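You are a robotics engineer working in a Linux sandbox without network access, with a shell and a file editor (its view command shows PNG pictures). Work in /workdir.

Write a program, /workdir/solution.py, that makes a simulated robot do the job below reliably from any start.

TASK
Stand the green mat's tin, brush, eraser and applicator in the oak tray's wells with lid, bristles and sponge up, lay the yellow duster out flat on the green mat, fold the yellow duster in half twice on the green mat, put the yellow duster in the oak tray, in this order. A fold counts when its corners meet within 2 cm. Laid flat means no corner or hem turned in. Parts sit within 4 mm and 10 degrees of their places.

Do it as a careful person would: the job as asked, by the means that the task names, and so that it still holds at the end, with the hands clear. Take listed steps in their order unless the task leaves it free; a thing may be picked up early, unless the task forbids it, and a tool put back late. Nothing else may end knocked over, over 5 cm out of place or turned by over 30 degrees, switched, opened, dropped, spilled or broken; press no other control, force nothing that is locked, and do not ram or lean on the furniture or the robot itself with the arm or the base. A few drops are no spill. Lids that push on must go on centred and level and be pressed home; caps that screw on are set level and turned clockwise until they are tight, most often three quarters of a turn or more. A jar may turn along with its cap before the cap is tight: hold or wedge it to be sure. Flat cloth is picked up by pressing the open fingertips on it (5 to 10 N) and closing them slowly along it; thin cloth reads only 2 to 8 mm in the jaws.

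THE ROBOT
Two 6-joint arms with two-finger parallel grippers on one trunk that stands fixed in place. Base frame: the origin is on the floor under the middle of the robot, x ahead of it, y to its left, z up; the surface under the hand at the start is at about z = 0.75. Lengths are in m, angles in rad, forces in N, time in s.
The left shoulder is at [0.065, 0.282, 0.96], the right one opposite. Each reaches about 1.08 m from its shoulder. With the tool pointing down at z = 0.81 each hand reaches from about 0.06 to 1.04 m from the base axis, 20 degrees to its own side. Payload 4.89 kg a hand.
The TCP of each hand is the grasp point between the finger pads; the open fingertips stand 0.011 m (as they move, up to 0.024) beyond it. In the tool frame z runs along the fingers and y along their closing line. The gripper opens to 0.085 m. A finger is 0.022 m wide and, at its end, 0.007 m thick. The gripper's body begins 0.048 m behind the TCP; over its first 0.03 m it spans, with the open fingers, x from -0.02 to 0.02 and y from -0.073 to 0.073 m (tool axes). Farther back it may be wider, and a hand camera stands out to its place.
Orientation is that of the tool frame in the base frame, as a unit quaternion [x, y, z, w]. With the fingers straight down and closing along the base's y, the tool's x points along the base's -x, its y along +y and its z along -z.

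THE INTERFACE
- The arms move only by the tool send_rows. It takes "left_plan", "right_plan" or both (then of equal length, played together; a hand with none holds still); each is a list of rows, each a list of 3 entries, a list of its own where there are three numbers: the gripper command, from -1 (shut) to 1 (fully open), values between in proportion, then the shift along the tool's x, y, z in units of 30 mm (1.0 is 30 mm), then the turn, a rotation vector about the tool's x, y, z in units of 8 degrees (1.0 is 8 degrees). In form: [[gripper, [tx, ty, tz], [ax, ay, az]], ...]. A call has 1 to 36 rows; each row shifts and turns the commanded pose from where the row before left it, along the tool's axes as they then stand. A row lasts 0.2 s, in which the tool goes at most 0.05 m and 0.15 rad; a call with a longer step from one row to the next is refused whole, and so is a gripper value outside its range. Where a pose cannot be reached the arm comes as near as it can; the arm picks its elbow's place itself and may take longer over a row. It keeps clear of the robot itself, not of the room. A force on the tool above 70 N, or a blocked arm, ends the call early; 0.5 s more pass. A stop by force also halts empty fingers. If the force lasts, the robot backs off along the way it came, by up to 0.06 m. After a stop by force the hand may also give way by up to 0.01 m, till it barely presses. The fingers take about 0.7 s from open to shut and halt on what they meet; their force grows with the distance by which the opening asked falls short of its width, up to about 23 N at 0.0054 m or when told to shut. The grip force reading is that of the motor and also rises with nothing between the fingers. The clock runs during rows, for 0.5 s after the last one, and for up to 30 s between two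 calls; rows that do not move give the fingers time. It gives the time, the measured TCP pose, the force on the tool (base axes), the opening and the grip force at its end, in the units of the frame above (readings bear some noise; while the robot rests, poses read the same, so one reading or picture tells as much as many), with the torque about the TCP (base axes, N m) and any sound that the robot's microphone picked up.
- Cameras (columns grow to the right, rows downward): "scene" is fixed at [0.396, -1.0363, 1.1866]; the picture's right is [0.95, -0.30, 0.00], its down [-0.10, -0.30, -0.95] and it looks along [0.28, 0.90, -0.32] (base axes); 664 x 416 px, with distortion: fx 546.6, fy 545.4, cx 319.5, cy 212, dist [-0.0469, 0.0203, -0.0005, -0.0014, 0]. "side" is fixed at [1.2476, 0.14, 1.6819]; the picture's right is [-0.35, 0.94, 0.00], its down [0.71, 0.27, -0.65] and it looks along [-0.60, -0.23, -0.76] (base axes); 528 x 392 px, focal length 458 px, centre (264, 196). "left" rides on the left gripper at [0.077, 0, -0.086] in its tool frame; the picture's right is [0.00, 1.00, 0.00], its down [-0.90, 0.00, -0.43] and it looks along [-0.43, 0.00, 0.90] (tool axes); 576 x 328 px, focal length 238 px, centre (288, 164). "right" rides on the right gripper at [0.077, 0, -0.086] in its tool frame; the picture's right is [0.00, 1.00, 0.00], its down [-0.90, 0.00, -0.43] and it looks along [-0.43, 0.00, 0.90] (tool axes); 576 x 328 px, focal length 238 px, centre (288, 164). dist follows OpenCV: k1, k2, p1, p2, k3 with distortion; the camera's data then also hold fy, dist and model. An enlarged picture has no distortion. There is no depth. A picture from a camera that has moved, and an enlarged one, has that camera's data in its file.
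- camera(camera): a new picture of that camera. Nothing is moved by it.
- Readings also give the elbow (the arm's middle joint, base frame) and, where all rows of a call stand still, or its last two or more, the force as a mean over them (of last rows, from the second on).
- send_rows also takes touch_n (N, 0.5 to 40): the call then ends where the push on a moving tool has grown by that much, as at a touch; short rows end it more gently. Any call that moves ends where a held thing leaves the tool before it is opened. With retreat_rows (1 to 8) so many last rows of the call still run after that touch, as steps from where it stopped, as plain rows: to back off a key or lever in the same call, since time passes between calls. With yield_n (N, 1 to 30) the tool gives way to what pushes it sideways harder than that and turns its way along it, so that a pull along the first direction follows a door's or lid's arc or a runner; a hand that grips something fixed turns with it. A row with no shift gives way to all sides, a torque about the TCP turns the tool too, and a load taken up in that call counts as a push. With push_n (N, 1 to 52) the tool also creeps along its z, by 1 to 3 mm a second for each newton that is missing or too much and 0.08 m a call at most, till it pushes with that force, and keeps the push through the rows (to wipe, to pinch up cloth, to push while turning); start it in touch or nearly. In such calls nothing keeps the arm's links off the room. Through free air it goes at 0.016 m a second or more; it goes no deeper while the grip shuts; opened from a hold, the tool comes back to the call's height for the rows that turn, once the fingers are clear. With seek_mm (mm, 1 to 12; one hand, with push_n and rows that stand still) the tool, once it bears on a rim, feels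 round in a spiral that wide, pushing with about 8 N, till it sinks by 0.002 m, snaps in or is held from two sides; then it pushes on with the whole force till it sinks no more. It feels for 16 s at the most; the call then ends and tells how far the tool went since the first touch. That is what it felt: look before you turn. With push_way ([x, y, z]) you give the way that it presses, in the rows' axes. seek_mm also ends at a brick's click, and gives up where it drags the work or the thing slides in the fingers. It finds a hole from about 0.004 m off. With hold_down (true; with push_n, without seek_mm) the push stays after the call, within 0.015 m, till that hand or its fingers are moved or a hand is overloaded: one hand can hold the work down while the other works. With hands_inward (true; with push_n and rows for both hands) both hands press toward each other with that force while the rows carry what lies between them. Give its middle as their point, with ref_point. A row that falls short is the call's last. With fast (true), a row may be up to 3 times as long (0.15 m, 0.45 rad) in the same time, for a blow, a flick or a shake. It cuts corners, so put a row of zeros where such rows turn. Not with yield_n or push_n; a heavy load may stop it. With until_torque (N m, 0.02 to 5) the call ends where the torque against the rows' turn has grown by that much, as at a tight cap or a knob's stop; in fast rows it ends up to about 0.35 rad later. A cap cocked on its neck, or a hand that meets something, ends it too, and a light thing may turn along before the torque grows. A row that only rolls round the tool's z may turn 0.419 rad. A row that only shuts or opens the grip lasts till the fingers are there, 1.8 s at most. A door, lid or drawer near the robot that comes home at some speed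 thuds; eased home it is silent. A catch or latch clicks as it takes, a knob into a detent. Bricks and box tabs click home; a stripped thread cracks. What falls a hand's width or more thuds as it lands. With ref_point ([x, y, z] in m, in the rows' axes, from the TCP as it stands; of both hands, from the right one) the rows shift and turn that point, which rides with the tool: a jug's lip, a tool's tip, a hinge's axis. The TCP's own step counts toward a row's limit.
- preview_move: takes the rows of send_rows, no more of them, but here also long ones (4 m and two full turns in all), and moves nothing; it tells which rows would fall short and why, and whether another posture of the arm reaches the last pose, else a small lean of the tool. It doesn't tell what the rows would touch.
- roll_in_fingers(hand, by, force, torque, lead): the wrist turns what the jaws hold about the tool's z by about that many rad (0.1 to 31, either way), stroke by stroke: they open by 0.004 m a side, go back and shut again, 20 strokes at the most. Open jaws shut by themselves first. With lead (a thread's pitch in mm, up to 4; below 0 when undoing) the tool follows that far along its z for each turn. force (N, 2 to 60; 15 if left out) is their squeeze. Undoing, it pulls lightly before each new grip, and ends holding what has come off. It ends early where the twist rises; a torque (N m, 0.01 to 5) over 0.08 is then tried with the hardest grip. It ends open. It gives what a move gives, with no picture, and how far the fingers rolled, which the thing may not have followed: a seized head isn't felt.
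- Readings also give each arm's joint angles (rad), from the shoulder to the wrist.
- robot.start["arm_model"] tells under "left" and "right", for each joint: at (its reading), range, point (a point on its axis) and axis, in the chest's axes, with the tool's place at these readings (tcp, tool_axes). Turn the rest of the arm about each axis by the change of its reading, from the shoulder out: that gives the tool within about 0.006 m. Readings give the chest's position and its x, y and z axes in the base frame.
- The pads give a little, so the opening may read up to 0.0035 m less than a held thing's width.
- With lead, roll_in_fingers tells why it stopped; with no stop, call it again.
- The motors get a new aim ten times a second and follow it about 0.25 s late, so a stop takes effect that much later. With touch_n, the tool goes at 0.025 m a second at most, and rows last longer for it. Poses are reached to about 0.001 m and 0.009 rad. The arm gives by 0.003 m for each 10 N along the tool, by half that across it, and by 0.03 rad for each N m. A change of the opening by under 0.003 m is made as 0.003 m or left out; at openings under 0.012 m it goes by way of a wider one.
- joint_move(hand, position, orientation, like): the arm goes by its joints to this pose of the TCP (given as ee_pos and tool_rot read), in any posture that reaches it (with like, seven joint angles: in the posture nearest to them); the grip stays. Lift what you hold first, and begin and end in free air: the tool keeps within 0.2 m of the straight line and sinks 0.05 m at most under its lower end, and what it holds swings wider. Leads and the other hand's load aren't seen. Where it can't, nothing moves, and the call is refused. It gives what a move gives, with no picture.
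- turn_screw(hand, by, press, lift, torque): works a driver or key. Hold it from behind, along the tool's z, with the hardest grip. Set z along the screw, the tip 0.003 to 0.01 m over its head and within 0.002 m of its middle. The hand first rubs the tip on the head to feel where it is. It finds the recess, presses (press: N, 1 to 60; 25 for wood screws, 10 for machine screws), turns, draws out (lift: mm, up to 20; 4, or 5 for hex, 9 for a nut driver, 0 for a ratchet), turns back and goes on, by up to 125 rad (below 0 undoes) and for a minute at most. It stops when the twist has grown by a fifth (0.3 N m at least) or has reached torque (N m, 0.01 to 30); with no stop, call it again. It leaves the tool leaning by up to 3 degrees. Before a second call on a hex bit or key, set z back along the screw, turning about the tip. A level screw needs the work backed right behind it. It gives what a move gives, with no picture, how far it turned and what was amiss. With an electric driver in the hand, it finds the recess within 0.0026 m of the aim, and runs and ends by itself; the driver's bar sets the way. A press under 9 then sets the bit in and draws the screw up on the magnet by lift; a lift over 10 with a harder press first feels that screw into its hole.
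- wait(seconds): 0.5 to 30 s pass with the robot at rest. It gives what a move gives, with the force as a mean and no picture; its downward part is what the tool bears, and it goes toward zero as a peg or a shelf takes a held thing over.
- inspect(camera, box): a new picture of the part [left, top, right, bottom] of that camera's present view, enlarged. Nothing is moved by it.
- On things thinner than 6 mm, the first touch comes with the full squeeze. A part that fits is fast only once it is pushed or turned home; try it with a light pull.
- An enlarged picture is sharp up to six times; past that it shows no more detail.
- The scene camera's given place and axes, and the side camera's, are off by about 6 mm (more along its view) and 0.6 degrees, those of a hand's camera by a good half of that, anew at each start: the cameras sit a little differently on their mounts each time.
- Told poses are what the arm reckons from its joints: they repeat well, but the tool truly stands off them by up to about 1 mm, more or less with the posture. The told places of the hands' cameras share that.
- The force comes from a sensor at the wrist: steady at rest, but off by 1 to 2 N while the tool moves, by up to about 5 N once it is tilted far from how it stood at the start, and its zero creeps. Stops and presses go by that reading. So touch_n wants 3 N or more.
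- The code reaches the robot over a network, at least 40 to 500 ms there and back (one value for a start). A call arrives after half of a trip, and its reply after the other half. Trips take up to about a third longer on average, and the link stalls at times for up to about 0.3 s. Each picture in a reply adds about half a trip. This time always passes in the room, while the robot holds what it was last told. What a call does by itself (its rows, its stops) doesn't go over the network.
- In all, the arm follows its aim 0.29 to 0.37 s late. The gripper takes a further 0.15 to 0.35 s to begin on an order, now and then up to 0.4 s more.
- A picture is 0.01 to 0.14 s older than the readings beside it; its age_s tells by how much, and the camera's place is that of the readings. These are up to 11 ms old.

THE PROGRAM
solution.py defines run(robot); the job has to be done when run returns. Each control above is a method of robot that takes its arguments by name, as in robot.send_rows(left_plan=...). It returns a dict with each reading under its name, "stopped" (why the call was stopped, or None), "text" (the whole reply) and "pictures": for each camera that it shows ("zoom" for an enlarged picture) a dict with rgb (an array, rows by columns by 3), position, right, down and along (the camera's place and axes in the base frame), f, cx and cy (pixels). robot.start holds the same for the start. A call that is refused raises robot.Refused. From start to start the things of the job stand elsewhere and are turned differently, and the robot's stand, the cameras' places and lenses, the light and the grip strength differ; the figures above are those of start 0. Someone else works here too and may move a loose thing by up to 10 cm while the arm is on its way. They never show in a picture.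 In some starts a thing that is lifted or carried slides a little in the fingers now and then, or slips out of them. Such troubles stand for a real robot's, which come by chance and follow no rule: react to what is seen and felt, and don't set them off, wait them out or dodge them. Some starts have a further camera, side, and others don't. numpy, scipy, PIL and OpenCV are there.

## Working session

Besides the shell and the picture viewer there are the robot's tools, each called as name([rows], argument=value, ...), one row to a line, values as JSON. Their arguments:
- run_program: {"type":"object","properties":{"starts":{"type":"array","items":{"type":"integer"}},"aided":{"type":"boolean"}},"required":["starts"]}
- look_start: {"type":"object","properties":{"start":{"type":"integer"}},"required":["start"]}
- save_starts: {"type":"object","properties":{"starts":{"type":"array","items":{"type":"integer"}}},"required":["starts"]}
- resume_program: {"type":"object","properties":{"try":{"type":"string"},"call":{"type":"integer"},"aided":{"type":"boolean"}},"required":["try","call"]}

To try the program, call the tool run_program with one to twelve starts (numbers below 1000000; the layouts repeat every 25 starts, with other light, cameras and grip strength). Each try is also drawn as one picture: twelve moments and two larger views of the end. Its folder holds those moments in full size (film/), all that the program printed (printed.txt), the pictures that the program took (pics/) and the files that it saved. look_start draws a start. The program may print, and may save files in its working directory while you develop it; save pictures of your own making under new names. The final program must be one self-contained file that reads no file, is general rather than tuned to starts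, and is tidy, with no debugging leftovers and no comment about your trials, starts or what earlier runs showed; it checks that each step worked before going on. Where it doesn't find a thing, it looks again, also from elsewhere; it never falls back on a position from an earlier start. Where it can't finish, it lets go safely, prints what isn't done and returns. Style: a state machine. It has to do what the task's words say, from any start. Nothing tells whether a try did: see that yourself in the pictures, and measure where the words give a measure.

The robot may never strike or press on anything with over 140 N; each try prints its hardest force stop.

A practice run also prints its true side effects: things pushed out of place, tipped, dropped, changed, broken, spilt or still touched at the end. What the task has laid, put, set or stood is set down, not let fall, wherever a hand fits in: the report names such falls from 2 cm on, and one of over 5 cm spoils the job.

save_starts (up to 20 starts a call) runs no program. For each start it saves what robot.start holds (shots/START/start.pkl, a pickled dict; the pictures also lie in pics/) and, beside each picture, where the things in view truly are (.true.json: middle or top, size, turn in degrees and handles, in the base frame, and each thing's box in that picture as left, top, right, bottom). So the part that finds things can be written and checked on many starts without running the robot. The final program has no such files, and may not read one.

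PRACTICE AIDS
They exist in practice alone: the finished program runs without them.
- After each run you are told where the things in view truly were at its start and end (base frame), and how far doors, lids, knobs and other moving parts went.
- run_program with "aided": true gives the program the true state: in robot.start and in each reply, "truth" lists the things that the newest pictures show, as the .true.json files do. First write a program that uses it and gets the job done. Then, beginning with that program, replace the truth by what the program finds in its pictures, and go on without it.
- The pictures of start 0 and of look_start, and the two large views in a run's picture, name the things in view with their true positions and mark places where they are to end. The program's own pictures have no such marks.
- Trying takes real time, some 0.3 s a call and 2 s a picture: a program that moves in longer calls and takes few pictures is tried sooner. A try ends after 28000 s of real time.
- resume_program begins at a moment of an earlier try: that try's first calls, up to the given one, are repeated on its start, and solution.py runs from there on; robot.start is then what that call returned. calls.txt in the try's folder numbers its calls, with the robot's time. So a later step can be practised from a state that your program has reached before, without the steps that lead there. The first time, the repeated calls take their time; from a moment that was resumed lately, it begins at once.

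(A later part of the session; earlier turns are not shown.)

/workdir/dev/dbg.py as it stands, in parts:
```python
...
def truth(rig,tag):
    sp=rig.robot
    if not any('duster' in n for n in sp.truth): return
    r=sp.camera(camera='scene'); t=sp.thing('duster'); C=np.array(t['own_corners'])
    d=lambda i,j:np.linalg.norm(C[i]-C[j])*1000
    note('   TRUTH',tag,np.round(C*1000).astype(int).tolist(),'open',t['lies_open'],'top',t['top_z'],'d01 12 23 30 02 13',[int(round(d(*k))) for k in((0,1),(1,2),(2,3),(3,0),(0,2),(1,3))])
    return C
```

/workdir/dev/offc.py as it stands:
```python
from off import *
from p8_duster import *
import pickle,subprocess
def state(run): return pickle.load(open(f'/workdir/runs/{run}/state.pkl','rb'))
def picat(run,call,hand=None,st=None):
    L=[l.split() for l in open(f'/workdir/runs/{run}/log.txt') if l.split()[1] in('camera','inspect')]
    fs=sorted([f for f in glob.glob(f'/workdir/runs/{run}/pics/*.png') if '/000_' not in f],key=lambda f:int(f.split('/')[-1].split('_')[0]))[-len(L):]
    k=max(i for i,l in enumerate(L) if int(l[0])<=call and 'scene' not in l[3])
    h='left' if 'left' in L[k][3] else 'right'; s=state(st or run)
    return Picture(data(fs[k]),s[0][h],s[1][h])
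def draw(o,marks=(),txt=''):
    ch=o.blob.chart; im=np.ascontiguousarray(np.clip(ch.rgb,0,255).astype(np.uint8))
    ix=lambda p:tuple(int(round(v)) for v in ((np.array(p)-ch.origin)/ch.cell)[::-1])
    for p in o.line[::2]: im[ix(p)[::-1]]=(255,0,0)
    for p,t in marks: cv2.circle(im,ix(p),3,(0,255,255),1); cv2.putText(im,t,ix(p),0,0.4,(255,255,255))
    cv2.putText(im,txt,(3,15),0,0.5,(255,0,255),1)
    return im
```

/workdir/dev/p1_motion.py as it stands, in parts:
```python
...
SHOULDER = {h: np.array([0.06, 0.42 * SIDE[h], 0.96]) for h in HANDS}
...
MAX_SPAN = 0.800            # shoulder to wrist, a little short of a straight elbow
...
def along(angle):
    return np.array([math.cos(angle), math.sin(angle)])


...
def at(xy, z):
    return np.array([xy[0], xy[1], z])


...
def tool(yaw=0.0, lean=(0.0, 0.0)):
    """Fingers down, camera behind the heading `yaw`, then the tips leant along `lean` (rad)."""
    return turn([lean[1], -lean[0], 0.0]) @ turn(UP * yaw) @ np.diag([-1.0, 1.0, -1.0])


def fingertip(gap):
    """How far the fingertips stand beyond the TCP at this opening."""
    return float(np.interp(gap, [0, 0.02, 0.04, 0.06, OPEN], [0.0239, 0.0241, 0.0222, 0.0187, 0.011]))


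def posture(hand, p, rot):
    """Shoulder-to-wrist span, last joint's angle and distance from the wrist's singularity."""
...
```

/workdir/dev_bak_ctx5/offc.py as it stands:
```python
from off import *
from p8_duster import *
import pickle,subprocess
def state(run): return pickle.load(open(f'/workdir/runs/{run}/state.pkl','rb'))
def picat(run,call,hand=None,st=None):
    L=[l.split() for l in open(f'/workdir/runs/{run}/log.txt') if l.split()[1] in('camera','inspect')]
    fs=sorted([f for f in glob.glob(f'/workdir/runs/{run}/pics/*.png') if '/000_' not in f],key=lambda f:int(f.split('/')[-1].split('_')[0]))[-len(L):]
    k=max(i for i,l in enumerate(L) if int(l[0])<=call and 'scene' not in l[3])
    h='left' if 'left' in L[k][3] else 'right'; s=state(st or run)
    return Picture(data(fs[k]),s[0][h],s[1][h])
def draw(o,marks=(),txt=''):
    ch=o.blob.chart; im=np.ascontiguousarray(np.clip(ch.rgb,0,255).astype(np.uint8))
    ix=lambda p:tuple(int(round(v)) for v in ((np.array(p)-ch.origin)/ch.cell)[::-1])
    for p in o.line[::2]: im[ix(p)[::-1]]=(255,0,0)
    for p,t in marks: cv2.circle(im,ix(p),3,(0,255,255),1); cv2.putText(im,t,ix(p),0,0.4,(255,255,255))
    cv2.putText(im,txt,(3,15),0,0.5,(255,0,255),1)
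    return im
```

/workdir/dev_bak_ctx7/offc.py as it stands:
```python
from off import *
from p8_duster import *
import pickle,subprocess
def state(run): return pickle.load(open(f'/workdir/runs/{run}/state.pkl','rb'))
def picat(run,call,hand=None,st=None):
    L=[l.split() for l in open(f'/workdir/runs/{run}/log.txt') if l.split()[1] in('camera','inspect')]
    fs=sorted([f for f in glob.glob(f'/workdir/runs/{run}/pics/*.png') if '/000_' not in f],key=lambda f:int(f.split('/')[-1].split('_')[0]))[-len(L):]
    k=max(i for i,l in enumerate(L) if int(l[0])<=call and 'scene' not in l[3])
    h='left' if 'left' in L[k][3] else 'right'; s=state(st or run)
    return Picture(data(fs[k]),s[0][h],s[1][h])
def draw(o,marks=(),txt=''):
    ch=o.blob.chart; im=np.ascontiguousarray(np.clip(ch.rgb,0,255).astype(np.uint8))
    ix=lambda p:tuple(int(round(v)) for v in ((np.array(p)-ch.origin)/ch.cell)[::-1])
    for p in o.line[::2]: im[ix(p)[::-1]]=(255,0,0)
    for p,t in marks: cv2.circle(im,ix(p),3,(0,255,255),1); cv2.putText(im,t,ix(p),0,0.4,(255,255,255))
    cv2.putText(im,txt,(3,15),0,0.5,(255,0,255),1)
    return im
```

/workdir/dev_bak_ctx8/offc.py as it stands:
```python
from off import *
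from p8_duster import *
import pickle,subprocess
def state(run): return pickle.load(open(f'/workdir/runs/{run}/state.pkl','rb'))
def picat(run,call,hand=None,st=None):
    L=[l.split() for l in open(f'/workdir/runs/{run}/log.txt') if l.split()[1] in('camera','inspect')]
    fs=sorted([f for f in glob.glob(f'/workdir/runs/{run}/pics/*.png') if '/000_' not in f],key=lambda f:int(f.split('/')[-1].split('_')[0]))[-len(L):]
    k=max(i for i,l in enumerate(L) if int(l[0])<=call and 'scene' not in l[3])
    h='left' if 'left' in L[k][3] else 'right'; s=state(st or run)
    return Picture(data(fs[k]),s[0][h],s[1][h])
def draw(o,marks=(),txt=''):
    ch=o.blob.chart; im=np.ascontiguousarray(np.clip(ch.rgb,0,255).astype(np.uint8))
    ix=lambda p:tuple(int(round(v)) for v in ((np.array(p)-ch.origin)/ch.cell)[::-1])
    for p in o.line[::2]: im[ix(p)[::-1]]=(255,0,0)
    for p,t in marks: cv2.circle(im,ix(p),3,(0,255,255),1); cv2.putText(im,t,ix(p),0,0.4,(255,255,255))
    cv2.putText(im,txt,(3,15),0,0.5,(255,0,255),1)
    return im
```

View /tmp/m.png

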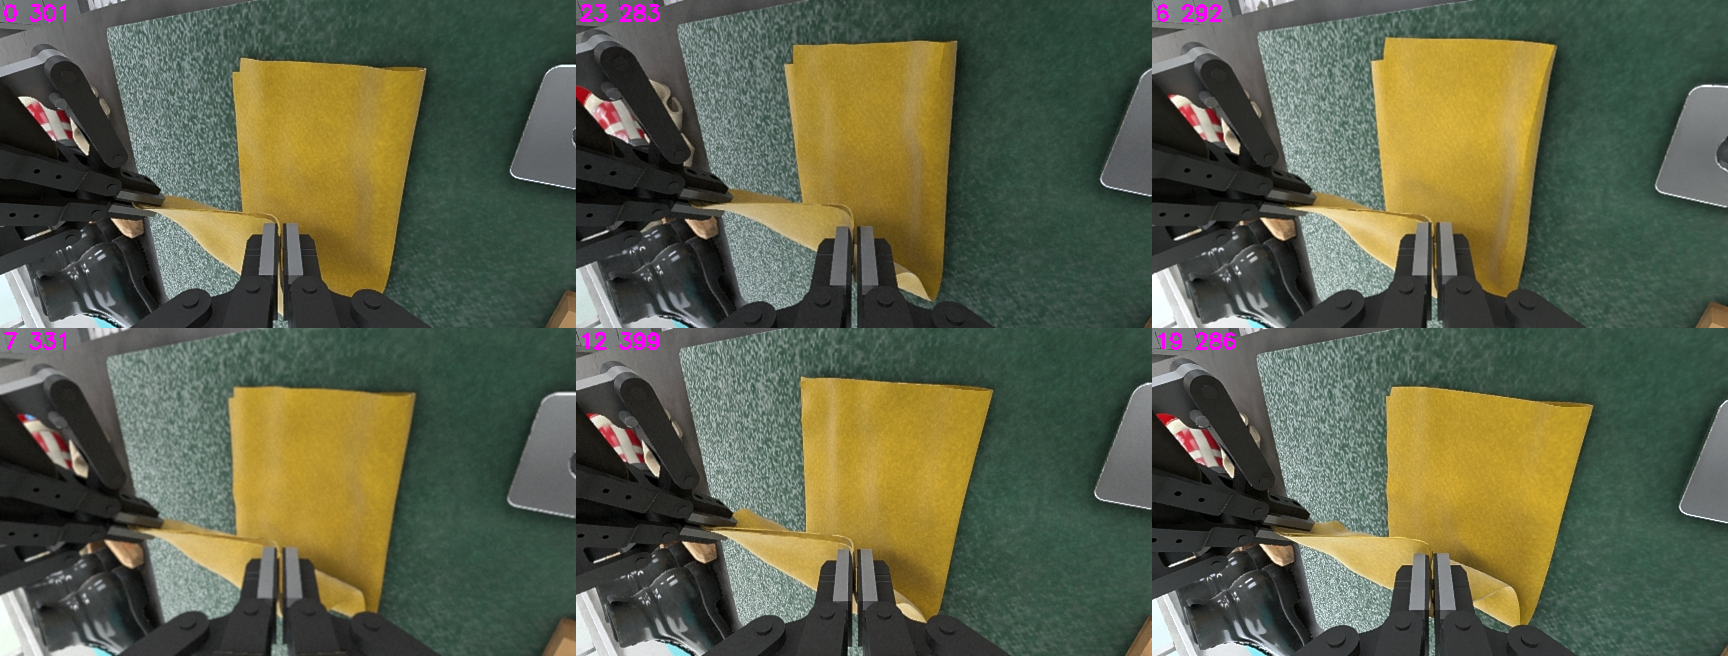

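```bash
cd /workdir/dev; cat > /tmp/v4.py <<'EOF'
import re,json,sys,numpy as np
for r in sys.argv[1:]:
    print(r); pair=None; last=None
    for l in open(f'/workdir/runs/{r}/notes.txt'):
        m=re.match(r'(\d+) t=\S+\s+TRUTH (\S+) (\[\[.*\]\])',l)
        if not m: continue
        C=np.array(json.loads(m[3].replace(' ',',')))
        if m[2]=='box': last=C
        if m[2]=='strip':
            P=[(0,1),(2,3)] if np.linalg.norm(C[0]-C[1])<np.linalg.norm(C[0]-C[3]) else [(0,3),(1,2)]
            P.sort(key=lambda p:C[p[0],0])
            near=sorted(range(4),key=lambda k:last[k]@[1,.4,0])[:2]
            pair=[p if p[0] in near else p[::-1] for p in P]
            d=lambda i,j:int(np.linalg.norm(last[i]-last[j]))
            print('  flat sides',d(0,1),d(1,2),d(2,3),d(3,0),'diag',d(0,2),d(1,3),'z',last[:,2].tolist())
        if pair and m[2] in('strip','flag','clamp','hang','hover','down'):
            print('  ',m[1],m[2],'held end (nearhalf-farhalf)',(C[pair[0][0]]-C[pair[0][1]]).tolist(),'free end',(C[pair[1][0]]-C[pair[1][1]]).tolist(), 'z',C[pair[0][0],2],C[pair[1][0],2])
            if m[2]=='down': pair=None
EOF
./py /tmp/v4.py 071_start0 071_start23 071_start6 071_start7 071_start12 071_start19
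```

```text
071_start0
  flat sides 296 292 297 295 diag 413 420 z [760, 760, 769, 767]
   287 strip held end (nearhalf-farhalf) [4, 4, 6] free end [3, 3, 10] z 770 771
   291 flag held end (nearhalf-farhalf) [-7, -20, 2] free end [2, 6, 13] z 791 773
   295 clamp held end (nearhalf-farhalf) [-2, 0, 4] free end [2, 6, 14] z 789 774
   298 hang held end (nearhalf-farhalf) [1, 4, 2] free end [11, -10, 5] z 1075 790
   300 hover held end (nearhalf-farhalf) [0, 4, 2] free end [10, -11, 0] z 856 760
071_start23
  flat sides 296 294 294 291 diag 414 417 z [760, 760, 770, 771]
   269 strip held end (nearhalf-farhalf) [1, 0, 2] free end [4, 4, 12] z 767 772
   273 flag held end (nearhalf-farhalf) [-20, -29, 4] free end [3, 3, 9] z 790 769
   277 clamp held end (nearhalf-farhalf) [-10, 0, 4] free end [2, 3, 9] z 785 769
   280 hang held end (nearhalf-farhalf) [-1, 3, 7] free end [13, -13, 9] z 1083 795
   282 hover held end (nearhalf-farhalf) [-2, 4, 6] free end [14, -16, -1] z 864 760
   305 hang held end (nearhalf-farhalf) [-71, 114, 140] free end [-40, 0, -71] z 1017 918
   322 hang held end (nearhalf-farhalf) [-121, 233, -3] free end [-85, 226, 19] z 1029 815
   339 hang held end (nearhalf-farhalf) [-114, 234, 5] free end [-116, 264, -8] z 803 1025
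   360 hang held end (nearhalf-farhalf) [-52, 206, -71] free end [-116, 263, -7] z 776 1053
   376 hang held end (nearhalf-farhalf) [-73, 222, -66] free end [-104, 263, -24] z 809 1002
   431 hang held end (nearhalf-farhalf) [-8, 7, -199] free end [-24, 35, -236] z 831 800
   447 hang held end (nearhalf-farhalf) [15, 16, 259] free end [-6, 9, 257] z 1039 1048
071_start6
  flat sides 298 291 297 289 diag 415 415 z [760, 760, 771, 773]
   278 strip held end (nearhalf-farhalf) [4, 5, 7] free end [4, 9, 11] z 771 773
   282 flag held end (nearhalf-farhalf) [-21, -35, 5] free end [0, 7, 12] z 792 773
   286 clamp held end (nearhalf-farhalf) [-12, 1, 6] free end [0, 7, 13] z 787 774
   289 hang held end (nearhalf-farhalf) [-2, 3, 10] free end [11, -20, 10] z 1079 791
   291 hover held end (nearhalf-farhalf) [-4, 4, 8] free end [16, -20, 0] z 859 760
   294 down held end (nearhalf-farhalf) [-4, 4, 7] free end [17, -20, 0] z 793 760
071_start7
  flat sides 293 292 296 291 diag 415 413 z [760, 760, 764, 770]
   317 strip held end (nearhalf-farhalf) [1, 0, 1] free end [5, 2, 6] z 764 770
   321 flag held end (nearhalf-farhalf) [-10, -20, 0] free end [3, 3, 8] z 791 770
   325 clamp held end (nearhalf-farhalf) [-4, 0, -2] free end [3, 3, 8] z 790 770
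   328 hang held end (nearhalf-farhalf) [1, 2, 1] free end [10, -8, 6] z 1078 794
   330 hover held end (nearhalf-farhalf) [0, 2, 2] free end [8, -10, -2] z 859 760
   333 down held end (nearhalf-farhalf) [0, 2, 2] free end [8, -10, -2] z 794 760
071_start12
  flat sides 283 281 279 290 diag 410 391 z [761, 759, 774, 764]
   385 strip held end (nearhalf-farhalf) [16, -1, 0] free end [13, 15, 17] z 762 778
   389 flag held end (nearhalf-farhalf) [2, -25, 5] free end [8, 16, 18] z 794 780
   393 clamp held end (nearhalf-farhalf) [13, -3, 9] free end [8, 14, 18] z 798 780
   396 hang held end (nearhalf-farhalf) [7, 12, -7] free end [17, 9, -3] z 1070 793
   398 hover held end (nearhalf-farhalf) [8, 10, -6] free end [-4, -6, -7] z 852 760
   401 down held end (nearhalf-farhalf) [9, 11, -5] free end [-4, -6, -7] z 787 760
071_start19
  flat sides 292 293 291 281 diag 408 410 z [760, 760, 769, 771]
   272 strip held end (nearhalf-farhalf) [1, 9, 4] free end [4, 2, 10] z 767 772
   276 flag held end (nearhalf-farhalf) [-7, -16, 8] free end [3, 2, 10] z 794 772
   280 clamp held end (nearhalf-farhalf) [0, 0, 7] free end [2, 2, 11] z 791 773
   283 hang held end (nearhalf-farhalf) [3, 9, 4] free end [11, -6, 1] z 1080 797
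   285 hover held end (nearhalf-farhalf) [1, 10, 3] free end [6, -7, 0] z 860 760
   288 down held end (nearhalf-farhalf) [2, 9, 3] free end [6, -7, 0] z 796 760
```

```bash
cd /workdir/dev; cat > seq.py <<'EOF'
"""one compact line per start: states, lays, openness, setbacks"""
import re,json,sys,glob,numpy as np
for pat in sys.argv[1:]:
  for f in sorted(glob.glob(f'/workdir/runs/{pat}*/notes.txt')):
    out=[]
    for l in open(f):
        w=l.split()
        if w[2]=='STATE':
            if w[3] in('spread','smooth','fold','put_away','finish','check_kit'): out.append(f'{w[3].upper()}@{w[0]}')
        elif w[2]=='lay': out.append(f"{'C' if w[3]=='True' else 'r'}@{w[0]}")
        elif w[2]=='length': out.append(f'L{float(w[3])*1000:.0f}')
        elif w[2]=='SETBACK': out.append('!!'+' '.join(w[3:])[-32:]+f'@{w[0]}')
        elif w[2]=='pinched' and w[3]!='0': out.append('re'+w[3])
        elif w[2]=='TRUTH' and w[3] in('box','taut'):
            C=np.array(json.loads(l[l.index('[['):l.index(']]')+2].replace(' ',',')))
            s=max(np.linalg.norm(a-b) for a in C for b in C)
            out.append(f'<{s:.0f}>' if s<70 else f"{float(w[w.index('open')+1])*100:.0f}%")
    print(f.split('/')[-2][4:],w[1],' '.join(out))
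EOF
./py seq.py 071
```

```text
start0 t=921 !!it has been moved@34 CHECK_KIT@135 SPREAD@154 L340 53% r@200 88% C@217 98% SMOOTH@233 !!ded pose is now the measured one@243 97% SMOOTH@250 98% FOLD@274 !!end did not come to lie straight@301 25% SPREAD@313 L246 L253 !!the duster is not in the fingers@356 SPREAD@359 !!the duster was not found@380 SPREAD@383 !!the duster was not found@407 SPREAD@410 !!the duster was not found@434 SPREAD@437 !!the duster was not found@461 SPREAD@464 !!the duster was not found@488 SPREAD@491 !!the duster was not found@515 SPREAD@518 !!the duster was not found@542
start12 t=871 CHECK_KIT@125 SPREAD@144 re1 L357 44% r@188 re1 !!the duster is not in the fingers@199 41% r@207 re1 !!the duster is not in the fingers@218 37% r@226 40% SPREAD@242 L361 48% r@277 83% r@294 86% r@314 84% C@331 96% SMOOTH@348 96% FOLD@372 <20> <20> PUT_AWAY@411 <35> FINISH@431
start19 t=689 !! be stood level on the mat first@92 CHECK_KIT@142 SPREAD@161 L336 53% r@199 84% C@216 99% SMOOTH@232 99% FOLD@259 <11> <13> <13> PUT_AWAY@308 <26> FINISH@328
start20 t=968 CHECK_KIT@140 SPREAD@144 L336 52% r@180 75% r@197 re1 58% r@219 55% r@236 80% r@253 86% SPREAD@270 re1 L323 L347 60% SPREAD@327 L326 L362 55% r@374 80% C@390 re1 87% r@411 98% C@427
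start23 t=986 !! be stood level on the mat first@94 CHECK_KIT@144 SPREAD@163 L344 56% r@199 84% C@216 99% SMOOTH@232 100% FOLD@256 !!end did not come to lie straight@283 31% r@295 42% r@312 83% r@329 90% r@346 re1 83% r@367 77% SPREAD@383 L358 53% r@421 82% C@438 97% SMOOTH@454 96% FOLD@478
start4 t=960 CHECK_KIT@138 SPREAD@142 L339 53% r@180 48% r@197 re1 re2 !!the duster is not in the fingers@212 47% r@220 56% r@237 60% SPREAD@254 !!the duster is not in the fingers@268 SPREAD@271 !!uster's lowest corner was missed@322 SPREAD@330 L358 50% r@366 79% r@383 84% C@400 30% SPREAD@419 L333 L326 L330 L338
start6 t=742 CHECK_KIT@126 SPREAD@145 L326 L341 57% r@209 84% C@225 97% SMOOTH@241 97% FOLD@265 <40> <40> PUT_AWAY@310 <50> FINISH@330
start7 t=806 !! be stood level on the mat first@93 CHECK_KIT@146 SPREAD@165 L294 L328 L333 L337 48% r@248 84% C@264 100% SMOOTH@280 100% FOLD@304 <14> <14> <16> <16> PUT_AWAY@363 <37> FINISH@383
```

```bash
cd /workdir/dev; ./py pb.py 6 320 071_start0:lay:0-280 071_start4:lay:0-330 071_start6:lay:0-280 071_start7:lay:0-310 071_start12:lay:0-380 071_start19:lay:0-270 071_start20:lay:0-330 071_start23:lay:0-260
```

```text
(no output)
```

View /tmp/m.png

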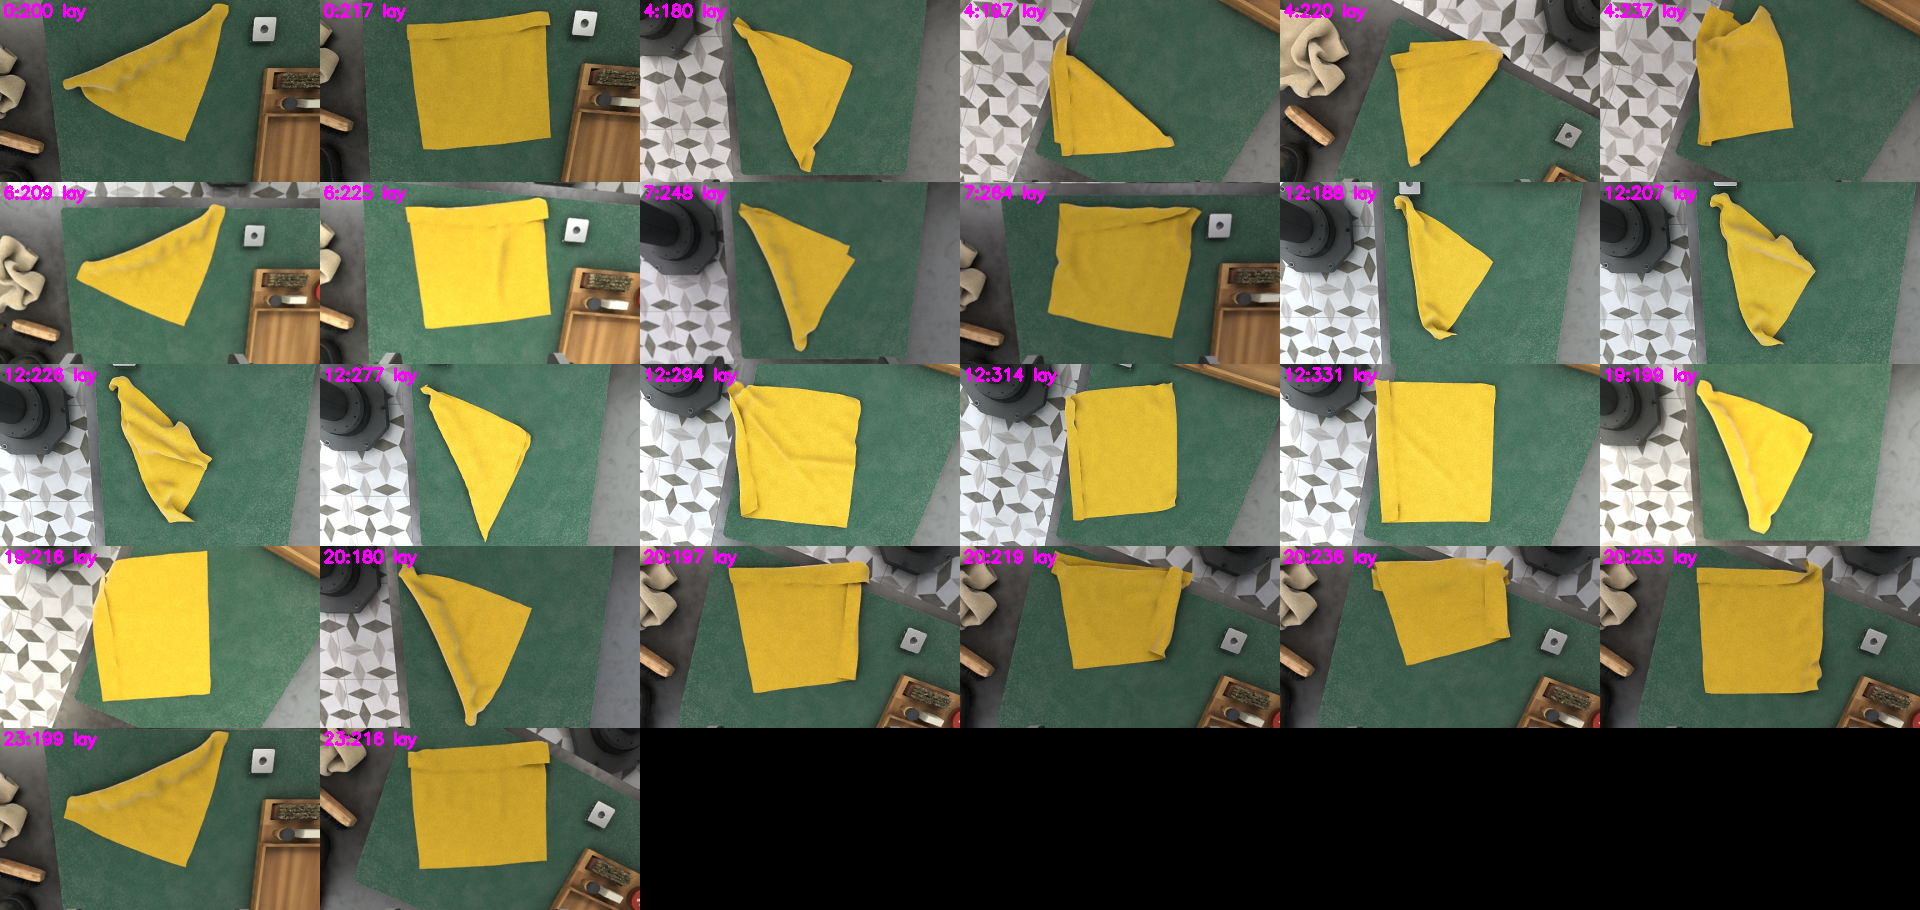

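```bash
cd /workdir/dev; awk '$1>=341 && $1<=358' ../runs/071_start0/log.txt | sed -E 's/real=[0-9.]+ //; s/(left|right)_wrist_force/F/g; s/_ee_pos//g; s/(left|right)_finger_gap/g/g; s/(left|right)_finger_force=[0-9.]+//g' | cut -c1-230; ./py pb.py 4 480 071_start0:tip,@hanging,@setback:335-357
```

```text
341 camera {'camera': 'right'} stopped=None taken=
342 send_rows {'right_plan': 8} stopped=None time=616.2 left=[0.7484, -0.1412, 1.3036] F=[2.1, -0.1, -0.3] left_mean force=[2.3, -0.09, -0.34] g=0.0016  right=[0.6202, -0.3734, 1.0398] F=[2.0, -1.1, -2.6] right_mean force=[1.24, -
343 camera {'camera': 'right'} stopped=None taken=
344 send_rows {'right_plan': 7} stopped=None time=618.5 left=[0.7486, -0.1409, 1.3036] F=[2.3, -0.2, -0.7] left_mean force=[2.05, -0.05, -0.77] g=0.0016  right=[0.644, -0.1753, 1.0758] F=[1.4, -1.6, -3.1] right_mean force=[1.75, -
345 camera {'camera': 'right'} stopped=None taken=
346 camera {'camera': 'scene'} stopped=None taken=
347 send_rows {'right_plan': 5} stopped=None time=620.5 left=[0.7486, -0.1409, 1.3036] F=[2.4, -0.2, -0.2] g=0.0016  right=[0.6819, -0.1148, 1.0655] F=[1.2, -1.1, -2.7] g=0.0704  stops so far=1, the hardest at 70 N
348 send_rows {'right_plan': 1} stopped=None time=626.2 left=[0.7485, -0.1411, 1.3035] F=[2.0, -0.4, -0.3] left_mean force=[2.26, -0.34, -0.22] g=0.0016  right=[0.6819, -0.115, 1.0656] F=[1.2, -1.2, -2.7] right_mean force=[1.14, -
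349 send_rows {'right_plan': 3} stopped=None time=627.6 left=[0.7485, -0.1411, 1.3035] F=[2.4, -0.3, 0.1] g=0.0016  right=[0.6822, -0.1151, 1.1058] F=[1.5, -1.1, -2.9] g=0.002  stops so far=1, the hardest at 70 N
350 send_rows {'left_plan': 11, 'right_plan': 11} stopped=None time=630.5 left=[0.6505, -0.1899, 1.157] F=[1.1, -0.8, 0.0] g=0.0016  right=[0.7389, -0.3846, 1.1612] F=[1.2, 1.0, 0.7] g=0.002  stops so far=1, the hardest at 70 N
351 send_rows {'left_plan': 1} stopped=None time=631.8 left=[0.6507, -0.1896, 1.1571] F=[0.8, 0.0, 0.5] left_mean force=[1.03, -0.41, 0.48] g=0.0396  right=[0.7392, -0.3842, 1.1609] F=[0.4, 1.1, 0.3] right_mean force=[0.47, 0.86, 
352 send_rows {'left_plan': 4, 'right_plan': 4} stopped=None time=633.3 left=[0.6506, -0.0698, 1.157] F=[0.3, -1.1, 0.0] g=0.0396  right=[0.7398, -0.384, 1.1613] F=[0.9, 0.6, 0.2] g=0.002  stops so far=1, the hardest at 70 N
353 send_rows {'left_plan': 15, 'right_plan': 15} stopped=stopped in row 4 (right hand): the held thing left the tool; the commanded pose is now the measured one time=634.7 left=[0.5911, 0.054, 1.1369] F=[0.7, -0.2, 0.2] g=0.0396 
354 send_rows {'left_plan': 1, 'right_plan': 1} stopped=None time=635.6 left=[0.5911, 0.054, 1.1371] F=[0.5, -0.6, -0.1] left_mean force=[0.47, -0.54, -0.06] g=0.0396  right=[0.74, -0.384, 1.1611] F=[1.4, 0.0, 0.2] right_mean forc
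355 send_rows {'left_plan': 12, 'right_plan': 12} stopped=None time=638.8 left=[0.4202, 0.4203, 1.0799] F=[-0.2, -0.6, -1.1] left_mean force=[-0.68, 0.29, -1.0] g=0.0396  right=[0.738, -0.3845, 1.1642] F=[0.5, 0.6, 0.5] right_mean
356 send_rows {'right_plan': 13} stopped=None time=642.0 left=[0.4201, 0.4199, 1.08] F=[0.0, -0.5, -1.2] g=0.0396  right=[0.7544, -0.1513, 1.3125] F=[0.5, -0.5, -0.5] g=0.0  stops so far=1, the hardest at 70 N
357 camera {'camera': 'scene'} stopped=None taken=
358 send_rows {'left_plan': 1, 'right_plan': 1} stopped=None time=644.1 left=[0.4201, 0.42, 1.08] F=[0.1, -0.4, -1.1] left_mean force=[0.13, -0.45, -0.95] g=0.0396  right=[0.7542, -0.1514, 1.3127] F=[0.7, 0.0, -0.2] right_mean for
```

View /tmp/m.png

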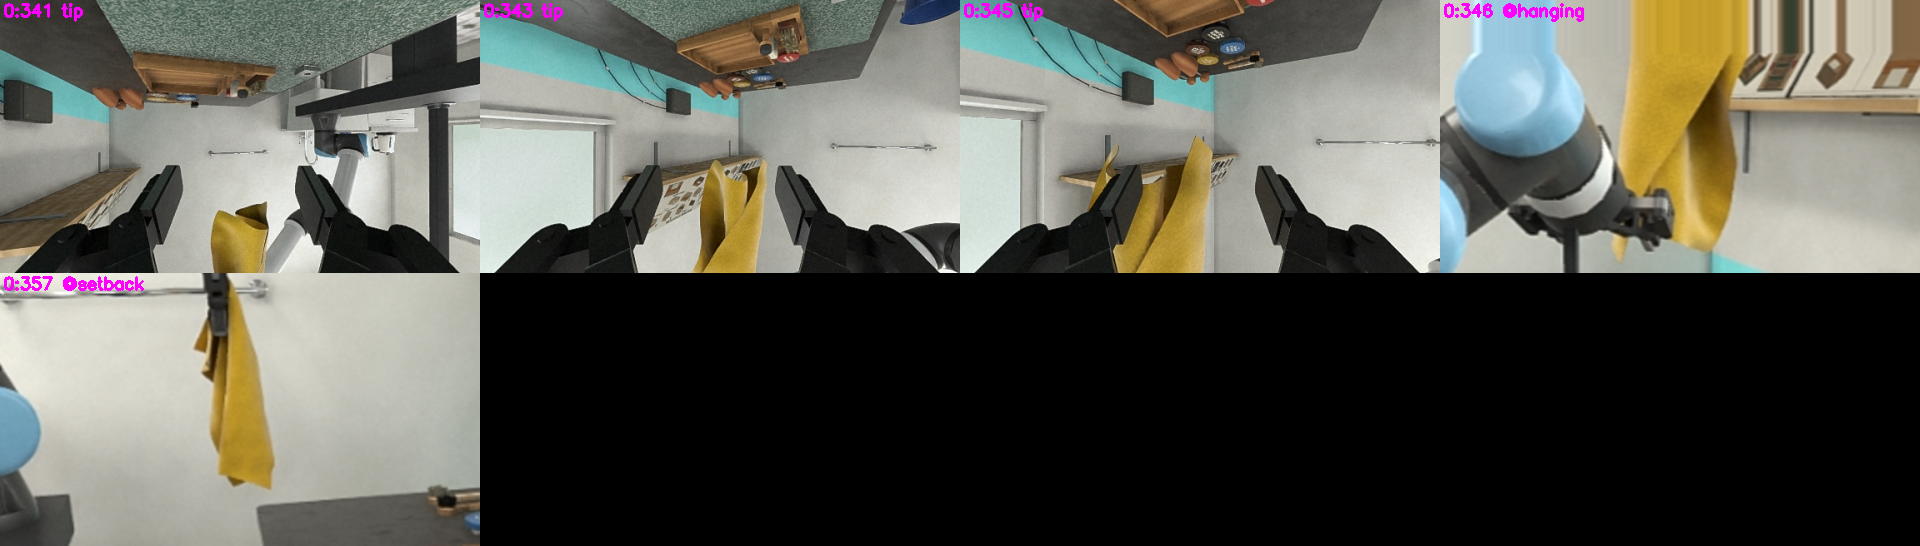

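```bash
cd /workdir/dev; cat /tmp/t1.py | head -30; grep -E "^(400|366|383) " ../runs/071_start4/notes.txt | grep -E " lay "; awk '$1>=406 && $1<=413' ../runs/071_start4/log.txt | sed -E 's/real=[0-9.]+ //; s/(left|right)_wrist_force=\[[^]]*\]//g; s/(left|right)_mean force=\[[^]]*\]//g; s/_ee_pos//g; s/(left|right)_finger_gap/g/g; s/(left|right)_finger_force=[0-9.]+//g' | cut -c1-200; cat > /tmp/t2.py <<'EOF'
from offc import *
for z in (1.06,1.0,0.9):
  for lean in (0.6,0.8,1.0,1.1,1.25):
    ds=[d for d in np.arange(0.9,1.2,0.002) if posture('left',at(SHOULDER['left'][:2]+d*along(-0.6),z)-fingertip(0)*tool(-1.0,lean*along(-0.6))[:,2],tool(-1.0,lean*along(-0.6)))[0]<=MAX_SPAN]
    print(z,lean,round(max(ds),3),end=' | ')
  print()
EOF
./py /tmp/t2.py
```

```text
import sys; sys.path.insert(0,'/workdir/dev')
import builtins
from dbg import note
builtins.note=note; builtins.truth=lambda *a:None
from p9_job import *
class K: pass
for m in [(.7,-.19),(.85,-.09),(.85,-.14),(.85,-.19),(.85,-.29),(.7,-.14),(.75,-.24),(.75,-.09),(.8,-.14),(.8,-.24),(.75,-.29)]:
    kit=K(); kit.mat=Frame(m,0.0); kit.tray=Frame(np.add(m,(.062,.215)),0.0)
    d=Duster(None,None,kit)
    d.floor=chart=Chart([],kit.mat.out((0.0,-0.1)),0.32,MAT_Z,0.004)
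    taken=np.abs(chart.xy-kit.mat.out((-.158,.098))).max(-1)<.027
    d.room=np.minimum(ndimage.distance_transform_edt(~taken)*chart.cell,TRAY.beyond(kit.tray.into(chart.xy))/2)
    f=d.flat_place(0,0); g=d.flat_place(HEM/2-.02,.1)
    x = max(-0.04, 0.73 - kit.mat.centre[0])
    strip = d.best_place(d.leftmost((HEM, HEM / 2), x, angle, 0.04) for angle in (-0.2, 0.0, -0.4))
    spot = d.best_place([d.leftmost((HEM / 2 + 0.04, HEM / 2), -0.1, 0.0, 0.045)])
    stack=Frame(spot.centre+(.012,0),0.0); size=np.array([.15,.15])
    way=d.sled_way(stack,size,0); fold=stack.out((size[0]/2,0))
    options=[]
    for hand in HANDS:
        for twist in (-math.pi / 2, math.pi / 2):
            poses, strains = zip(*[leant(hand, tip, angle + twist, np.zeros(2)) for tip, angle in way])
            rolls = np.unwrap([posture(hand, *pose)[1] for pose in poses])
            lowest = min((p + rot @ CAMERA_AT)[2] for p, rot in poses[-4:])
            options.append((round(10 * (np.abs(rolls).max() > MAX_ROLL) + max(strains) + 10 * max(0.0, 0.865 - lowest)
                                + pinch_pose(hand, fold, stack.angle + twist, MAT_Z, 0.04)[1] / 2,2), hand, round(twist,1),round(max(strains),2),round(lowest,3)))
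    print(m,'flat',kit.mat.into(f.centre).round(3),round(math.degrees(f.angle)),'rough',kit.mat.into(g.centre).round(3),round(math.degrees(g.angle)),'strip',kit.mat.into(strip.centre).round(3),strip.angle,'spot',kit.mat.into(spot.centre).round(3))
    print('   ',sorted(options)[:3])
for t,a in way: print((t-at(m,0)).round(3),round(a,2))
366 t=690 lay False [-0.09665 -0.13] 25 0.2879
383 t=735 lay False [-0.09665 -0.13] 25 0.2609
400 t=781 lay True [-0.03275 -0.095] 5 0.2916
406 send_rows {'left_plan': 5, 'right_plan': 5} stopped=None time=800.0 left=[0.7792, -0.2412, 0.8159]   g=0.002  right=[0.874, -0.4891, 0.8163]   g=0.0024 
407 send_rows {'left_plan': 29, 'right_plan': 29} stopped=None time=806.1 left=[0.921, -0.2387, 1.0658]  g=0.002  left hand out of reach, approached as far as the arm can=row 26 (row 26: joint 3 at it
408 wait {'seconds': 1} stopped=None time=807.6 left=[0.9207, -0.2388, 1.0662]   g=0.002  right=[0.9713, -0.5086, 1.0836]   g=0.0024 
409 camera {'camera': 'scene'} stopped=None taken=
410 send_rows {'left_plan': 32, 'right_plan': 32} stopped=None time=808.7 left=[0.9214, -0.2389, 1.0656]  g=0.002  left hand out of reach, approached as far as the arm can=row 1 (row 1: joint 3 at its
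411 send_rows {'left_plan': 1, 'right_plan': 1} stopped=None time=810.0 left=[0.9215, -0.2385, 1.0655]   g=0.02  right=[0.9882, -0.5066, 1.0714]   g=0.0204 
412 send_rows {'left_plan': 6, 'right_plan': 6} stopped=None time=812.0 left=[0.8762, -0.2422, 1.1358]  g=0.02  right=[0.9433, -0.5108, 1.1407]  g=0.0204 
413 send_rows {'left_plan': 4, 'right_plan': 4} stopped=None time=813.5 left=[0.8767, -0.1228, 1.1355]  g=0.02  right=[0.9435, -0.5103, 1.1411]  g=0.0204 
1.06 0.6 0.998 | 1.06 0.8 1.042 | 1.06 1.0 1.072 | 1.06 1.1 1.082 | 1.06 1.25 1.09 | 
1.0 0.6 1.016 | 1.0 0.8 1.056 | 1.0 1.0 1.082 | 1.0 1.1 1.09 | 1.0 1.25 1.094 | 
0.9 0.6 1.036 | 0.9 0.8 1.068 | 0.9 1.0 1.088 | 0.9 1.1 1.092 | 0.9 1.25 1.09 | 
```

```bash
cd /workdir/dev; for s in 0 6 7 12 19 23; do awk '/STATE smooth/{print s, prev1; print "    ",prev2; f=1} / box \[0/{prev1=$0; if(f==1){print "  ->",$0; f=2}} /TRUTH box/{prev2=$0; if(f==2){print "    ",$0; f=0}}' s=$s ../runs/071_start$s/notes.txt | sed -E 's/t=[0-9]+ +//; s/TRUTH box//; s/box \[[^]]*\]//; s/d01 12 23 30 02 13//; s/\[[0-9]+ -?[0-9]+ ([0-9]+)\]/\1/g; s/([0-9]\.[0-9])[0-9]+/\1/g' | cut -c1-150; done; ./py pb.py 6 320 071_start0:box:228-275 071_start6:box:235-266 071_start7:box:275-305 071_start12:box:340-373 071_start19:box:228-260 071_start23:box:450-480
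```

```text
0 232  -0.4 [290.2 296.2] corners [[1.9 2.2] [-2.9 -0.5] [-1.9 -1.1] [-8.1 0.2]] fill 0.9
     233  [760 760 773 782] open 0.9 top 0.7  [297 276 291 285 404 409]
  -> 249  -0.0 [295.1 296.9] corners [[3.4 3.1] [-2.2 -2.5] [-2.6 -0.7] [-5.1 -0.1]] fill 1.0
     250  [760 760 774 767] open 0.9 top 0.7  [295 285 296 297 409 421]
0 249  -0.0 [295.1 296.9] corners [[3.4 3.1] [-2.2 -2.5] [-2.6 -0.7] [-5.1 -0.1]] fill 1.0
     250  [760 760 774 767] open 0.9 top 0.7  [295 285 296 297 409 421]
  -> 273  0.0 [295.3 296.8] corners [[2.9 2.9] [-2.8 -2.3] [-1.6 -1.1] [-0.3 -0.1]] fill 1.0
     274  [760 760 769 767] open 0.9 top 0.7  [296 292 297 295 414 421]
6 240  -0.0 [289.6 297.1] corners [[-4.0 1.3] [-1.9 -1.5] [-3.3 0.1] [-5.8 -0.9]] fill 0.9
     241  [760 760 773 774] open 0.9 top 0.7  [299 278 296 280 408 408]
  -> 264  -0.0 [296.7 297.9] corners [[-3.0 4.0] [-1.5 -1.8] [-3.3 -0.2] [-0.2 0.1]] fill 1
     265  [760 760 771 773] open 0.9 top 0.7  [298 291 297 289 416 415]
7 279  -0.8 [298.0 295.7] corners [[-7.4 0.3] [-2.9 -4.5] [-6.2 -1.7] [-4.1 3.2]] fill 0.9
     280  [760 760 771 773] open 1 top 0.7  [292 286 295 284 412 406]
  -> 303  -0.8 [298.4 295.8] corners [[-2.1 1.0] [-3.6 -4.0] [-5.0 -1.3] [-0.1 1.1]] fill 0.9
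     304  [760 760 764 770] open 1 top 0.7  [293 292 296 291 416 413]
12 347  0.9 [291.6 296.0] corners [[-9.4 0.3] [-5.4 -7.4] [-2.8 0.7] [-7.1 -7.1]] fill 0.9
     348  [762 764 770 766] open 0.9 top 0.7  [286 282 267 288 402 392]
  -> 371  0.8 [293.7 295.7] corners [[-5.9 1.3] [-3.7 -6.7] [-2.7 1.1] [-10.8 -5.1]] fill 0.9
     372  [761 759 774 764] open 0.9 top 0.7  [284 281 279 290 411 391]
19 231  4.5 [298.7 296.9] corners [[-8.1 1.2] [-5.2 -5.9] [-4.8 -1.0] [-1.8 -1.1]] fill 0.9
     232  [760 760 772 774] open 0.9 top 0.7  [293 290 293 282 409 410]
  -> 258  4.7 [296.2 296.6] corners [[-5.3 0.8] [-8.3 -3.9] [-3.7 -2.0] [1.3 -2.6]] fill 0.9
     259  [760 760 769 771] open 0.9 top 0.7  [293 293 292 281 409 411]
23 231  5.2 [297.9 296.6] corners [[-6.0 1.9] [-4.9 -1.5] [-2.9 -1.2] [-9.1 0.3]] fill 0.9
     232  [760 760 775 775] open 0.9 top 0.7  [296 284 295 285 408 412]
  -> 255  5.2 [298.8 296.7] corners [[0.2 2.1] [-5.1 -1.0] [-3.5 -0.1] [-0.0 0.4]] fill 0.9
     256  [760 760 770 771] open 1 top 0.7  [296 295 294 291 415 417]
23 453  3.8 [290.2 296.0] corners [[-4.8 -4.2] [-4.9 -0.9] [-0.8 -1.1] [-8.2 -2.7]] fill 0.9
     454  [760 760 775 775] open 0.9 top 0.7  [296 278 283 274 400 400]
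  -> 477  4.7 [292.5 293.9] corners [[-5.9 2.1] [-5.9 0.7] [0.9 -0.9] [0.7 -5.0]] fill 0.9
     478  [760 760 771 774] open 0.9 top 0.7  [295 293 286 276 406 407]
```

View /tmp/m.png

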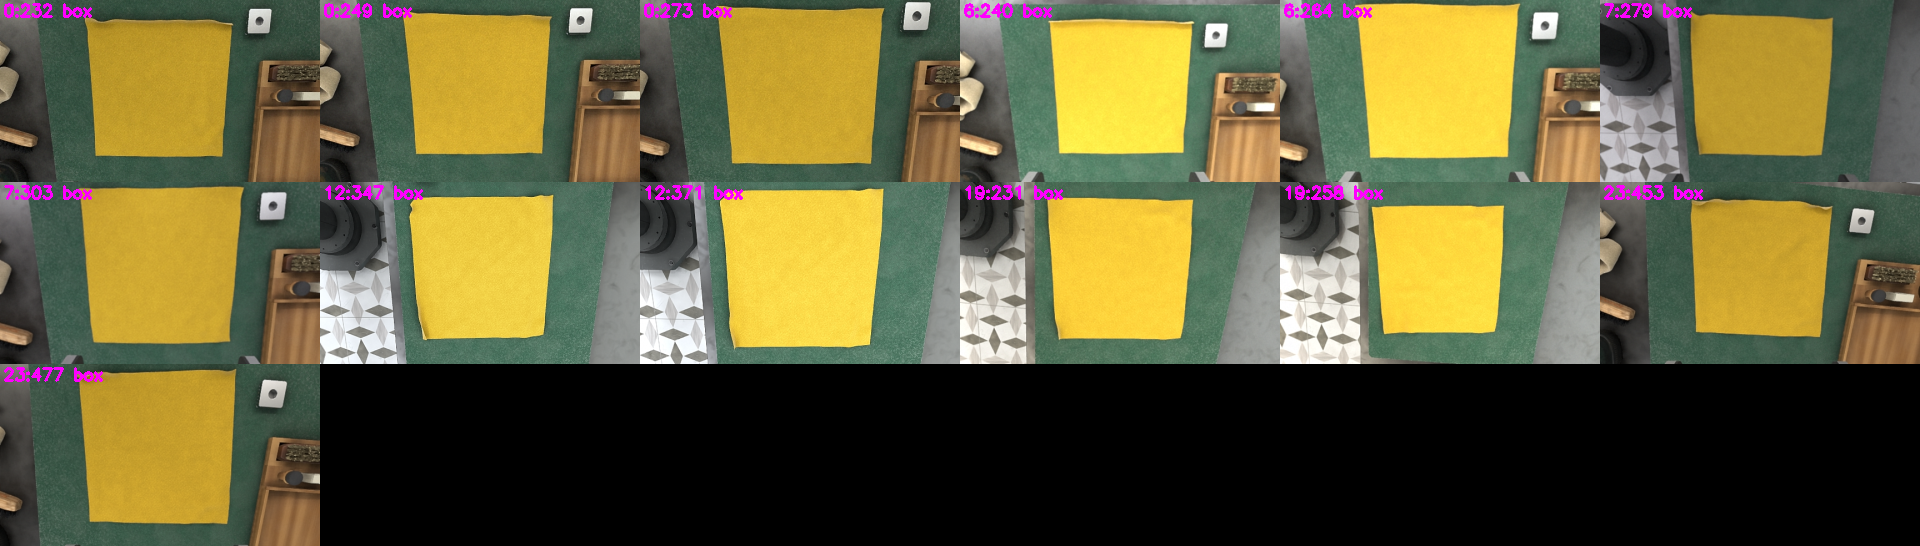

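```bash
cd /workdir/runs; for r in 035 036 037 070 071; do for d in ${r}_start*; do n=$(grep -c " carried " $d/notes.txt 2>/dev/null); s=$(grep -E "^stow:|: it " $d/printed.txt | sed -E 's/^stow: //' | cut -c1-44 | tr '\n' ';'); k=$(grep " sought " $d/notes.txt | sed -E 's/.*sought \{.([a-z]+)_[a-z]+.: [0-9.]+\} ([0-9.]+).*/\1 \2/' | tr '\n' ','); echo "$d c=$n $k $s"; done; done | cut -c1-200; grep -h " lowered " 07[01]*/notes.txt | awk '{printf "%s ", $4}'
```

```text
035_start0 c=13 37 t=73 sought 0.7756 None [1.729 3.279],65 t=131 sought 0.7737 stopped in row 3 (left hand): it sank and bears again, or is held from two sides; the commanded pose is now the measured
035_start1 c=4 62 t=123 sought 0.7655 stopped in row 3 (left hand): it sank and bears again, or is held from two sides; the commanded pose is now the measured one [1.369 0.3508], 
035_start14 c=5  
035_start19 c=5 62 t=116 sought 0.7646 stopped in row 3 (left hand): it sank and bears again, or is held from two sides; the commanded pose is now the measured one [1.371 0.9167],133 t=261 sought 0.76
035_start4 c=4 86 t=143 sought 0.7658 stopped in row 3 (right hand): it sank and bears again, or is held from two sides; the commanded pose is now the measured one [-1.402 0.2749],137 t=241 sought 0.7
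035_start6 c=7 37 t=90 sought 0.7652 None [-3.234 3.822],63 t=155 sought 0.7723 None [1.522 2.715],87 t=227 sought 0.7757 None [3.087 -0.1317],113 t=293 sought 0.7654 stopped in row 3 (left hand): it 
036_start0 c=6 44 t=85 sought 0.7667 None [-2.071 2.229],74 t=140 sought 0.7697 None [-8.414 2.575],103 t=197 sought 0.7649 stopped in row 3 (left hand): it sank and bears again, or is held from two s
036_start11 c=3  
036_start15 c=5  
036_start23 c=5 124 t=219 sought 0.7693 None [-1.894 1.562], 
036_start27 c=8 95 t=162 sought 0.77 stopped in row 3 (left hand): it sank and bears again, or is held from two sides; the commanded pose is now the measured one [-0.3311 1.321], 
036_start3 c=4 102 t=193 sought 0.7649 stopped in row 3 (left hand): it sank and bears again, or is held from two sides; the commanded pose is now the measured one [1.665 0.7093], 
036_start45 c=  
036_start6 c=4  
037_start0 c=6  
037_start11 c=4  
037_start23 c=5 seek 0.765, 
037_start32 c=3  
037_start33 c=4  
037_start34 c=3  
037_start35 c=5 seek 0.7649, 
037_start37 c=4  
037_start38 c=7 seek 0.7704,seek 0.7807, 
037_start45 c=6 seek 0.7758, 
070_start0 c=4 seek 0.766,seek 0.7641, 
070_start1 c=4  
070_start15 c=4  
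070_start20 c=4  
070_start4 c=7 seek 0.7741,yield 0.7707, it slipped out of the fingers;it did not go into its well;
070_start6 c=4  
071_start0 c=4  it has been moved;
071_start12 c=4 seek 0.7639, 
071_start19 c=5  it had to be stood level on the mat first;
071_start20 c=4  
071_start23 c=5  it had to be stood level on the mat first;
071_start4 c=4  
071_start6 c=4  
071_start7 c=5 seek 0.7652, it had to be stood level on the mat first;
0.7651 0.777 0.7649 0.7757 0.7644 0.7652 0.7651 0.7655 0.7655 0.7651 0.7662 0.7656 0.7643 0.7657 0.7654 0.7652 0.7649 0.7654 0.7741 0.7708 0.7651 0.7653 0.7651 0.7651 0.7657 0.7649 0.7656 0.7649 0.7652 0.765 0.7751 0.765 0.7653 0.765 0.7644 0.7647 0.7655 0.765 0.7647 0.7659 0.7649 0.765 0.7653 0.7652 0.7647 0.765 0.765 0.7645 0.7649 0.7653 0.7659 0.7651 0.765 0.7655 0.7649 0.7736 0.7647 grep: 036_start45/notes.txt: No such file or directory
```

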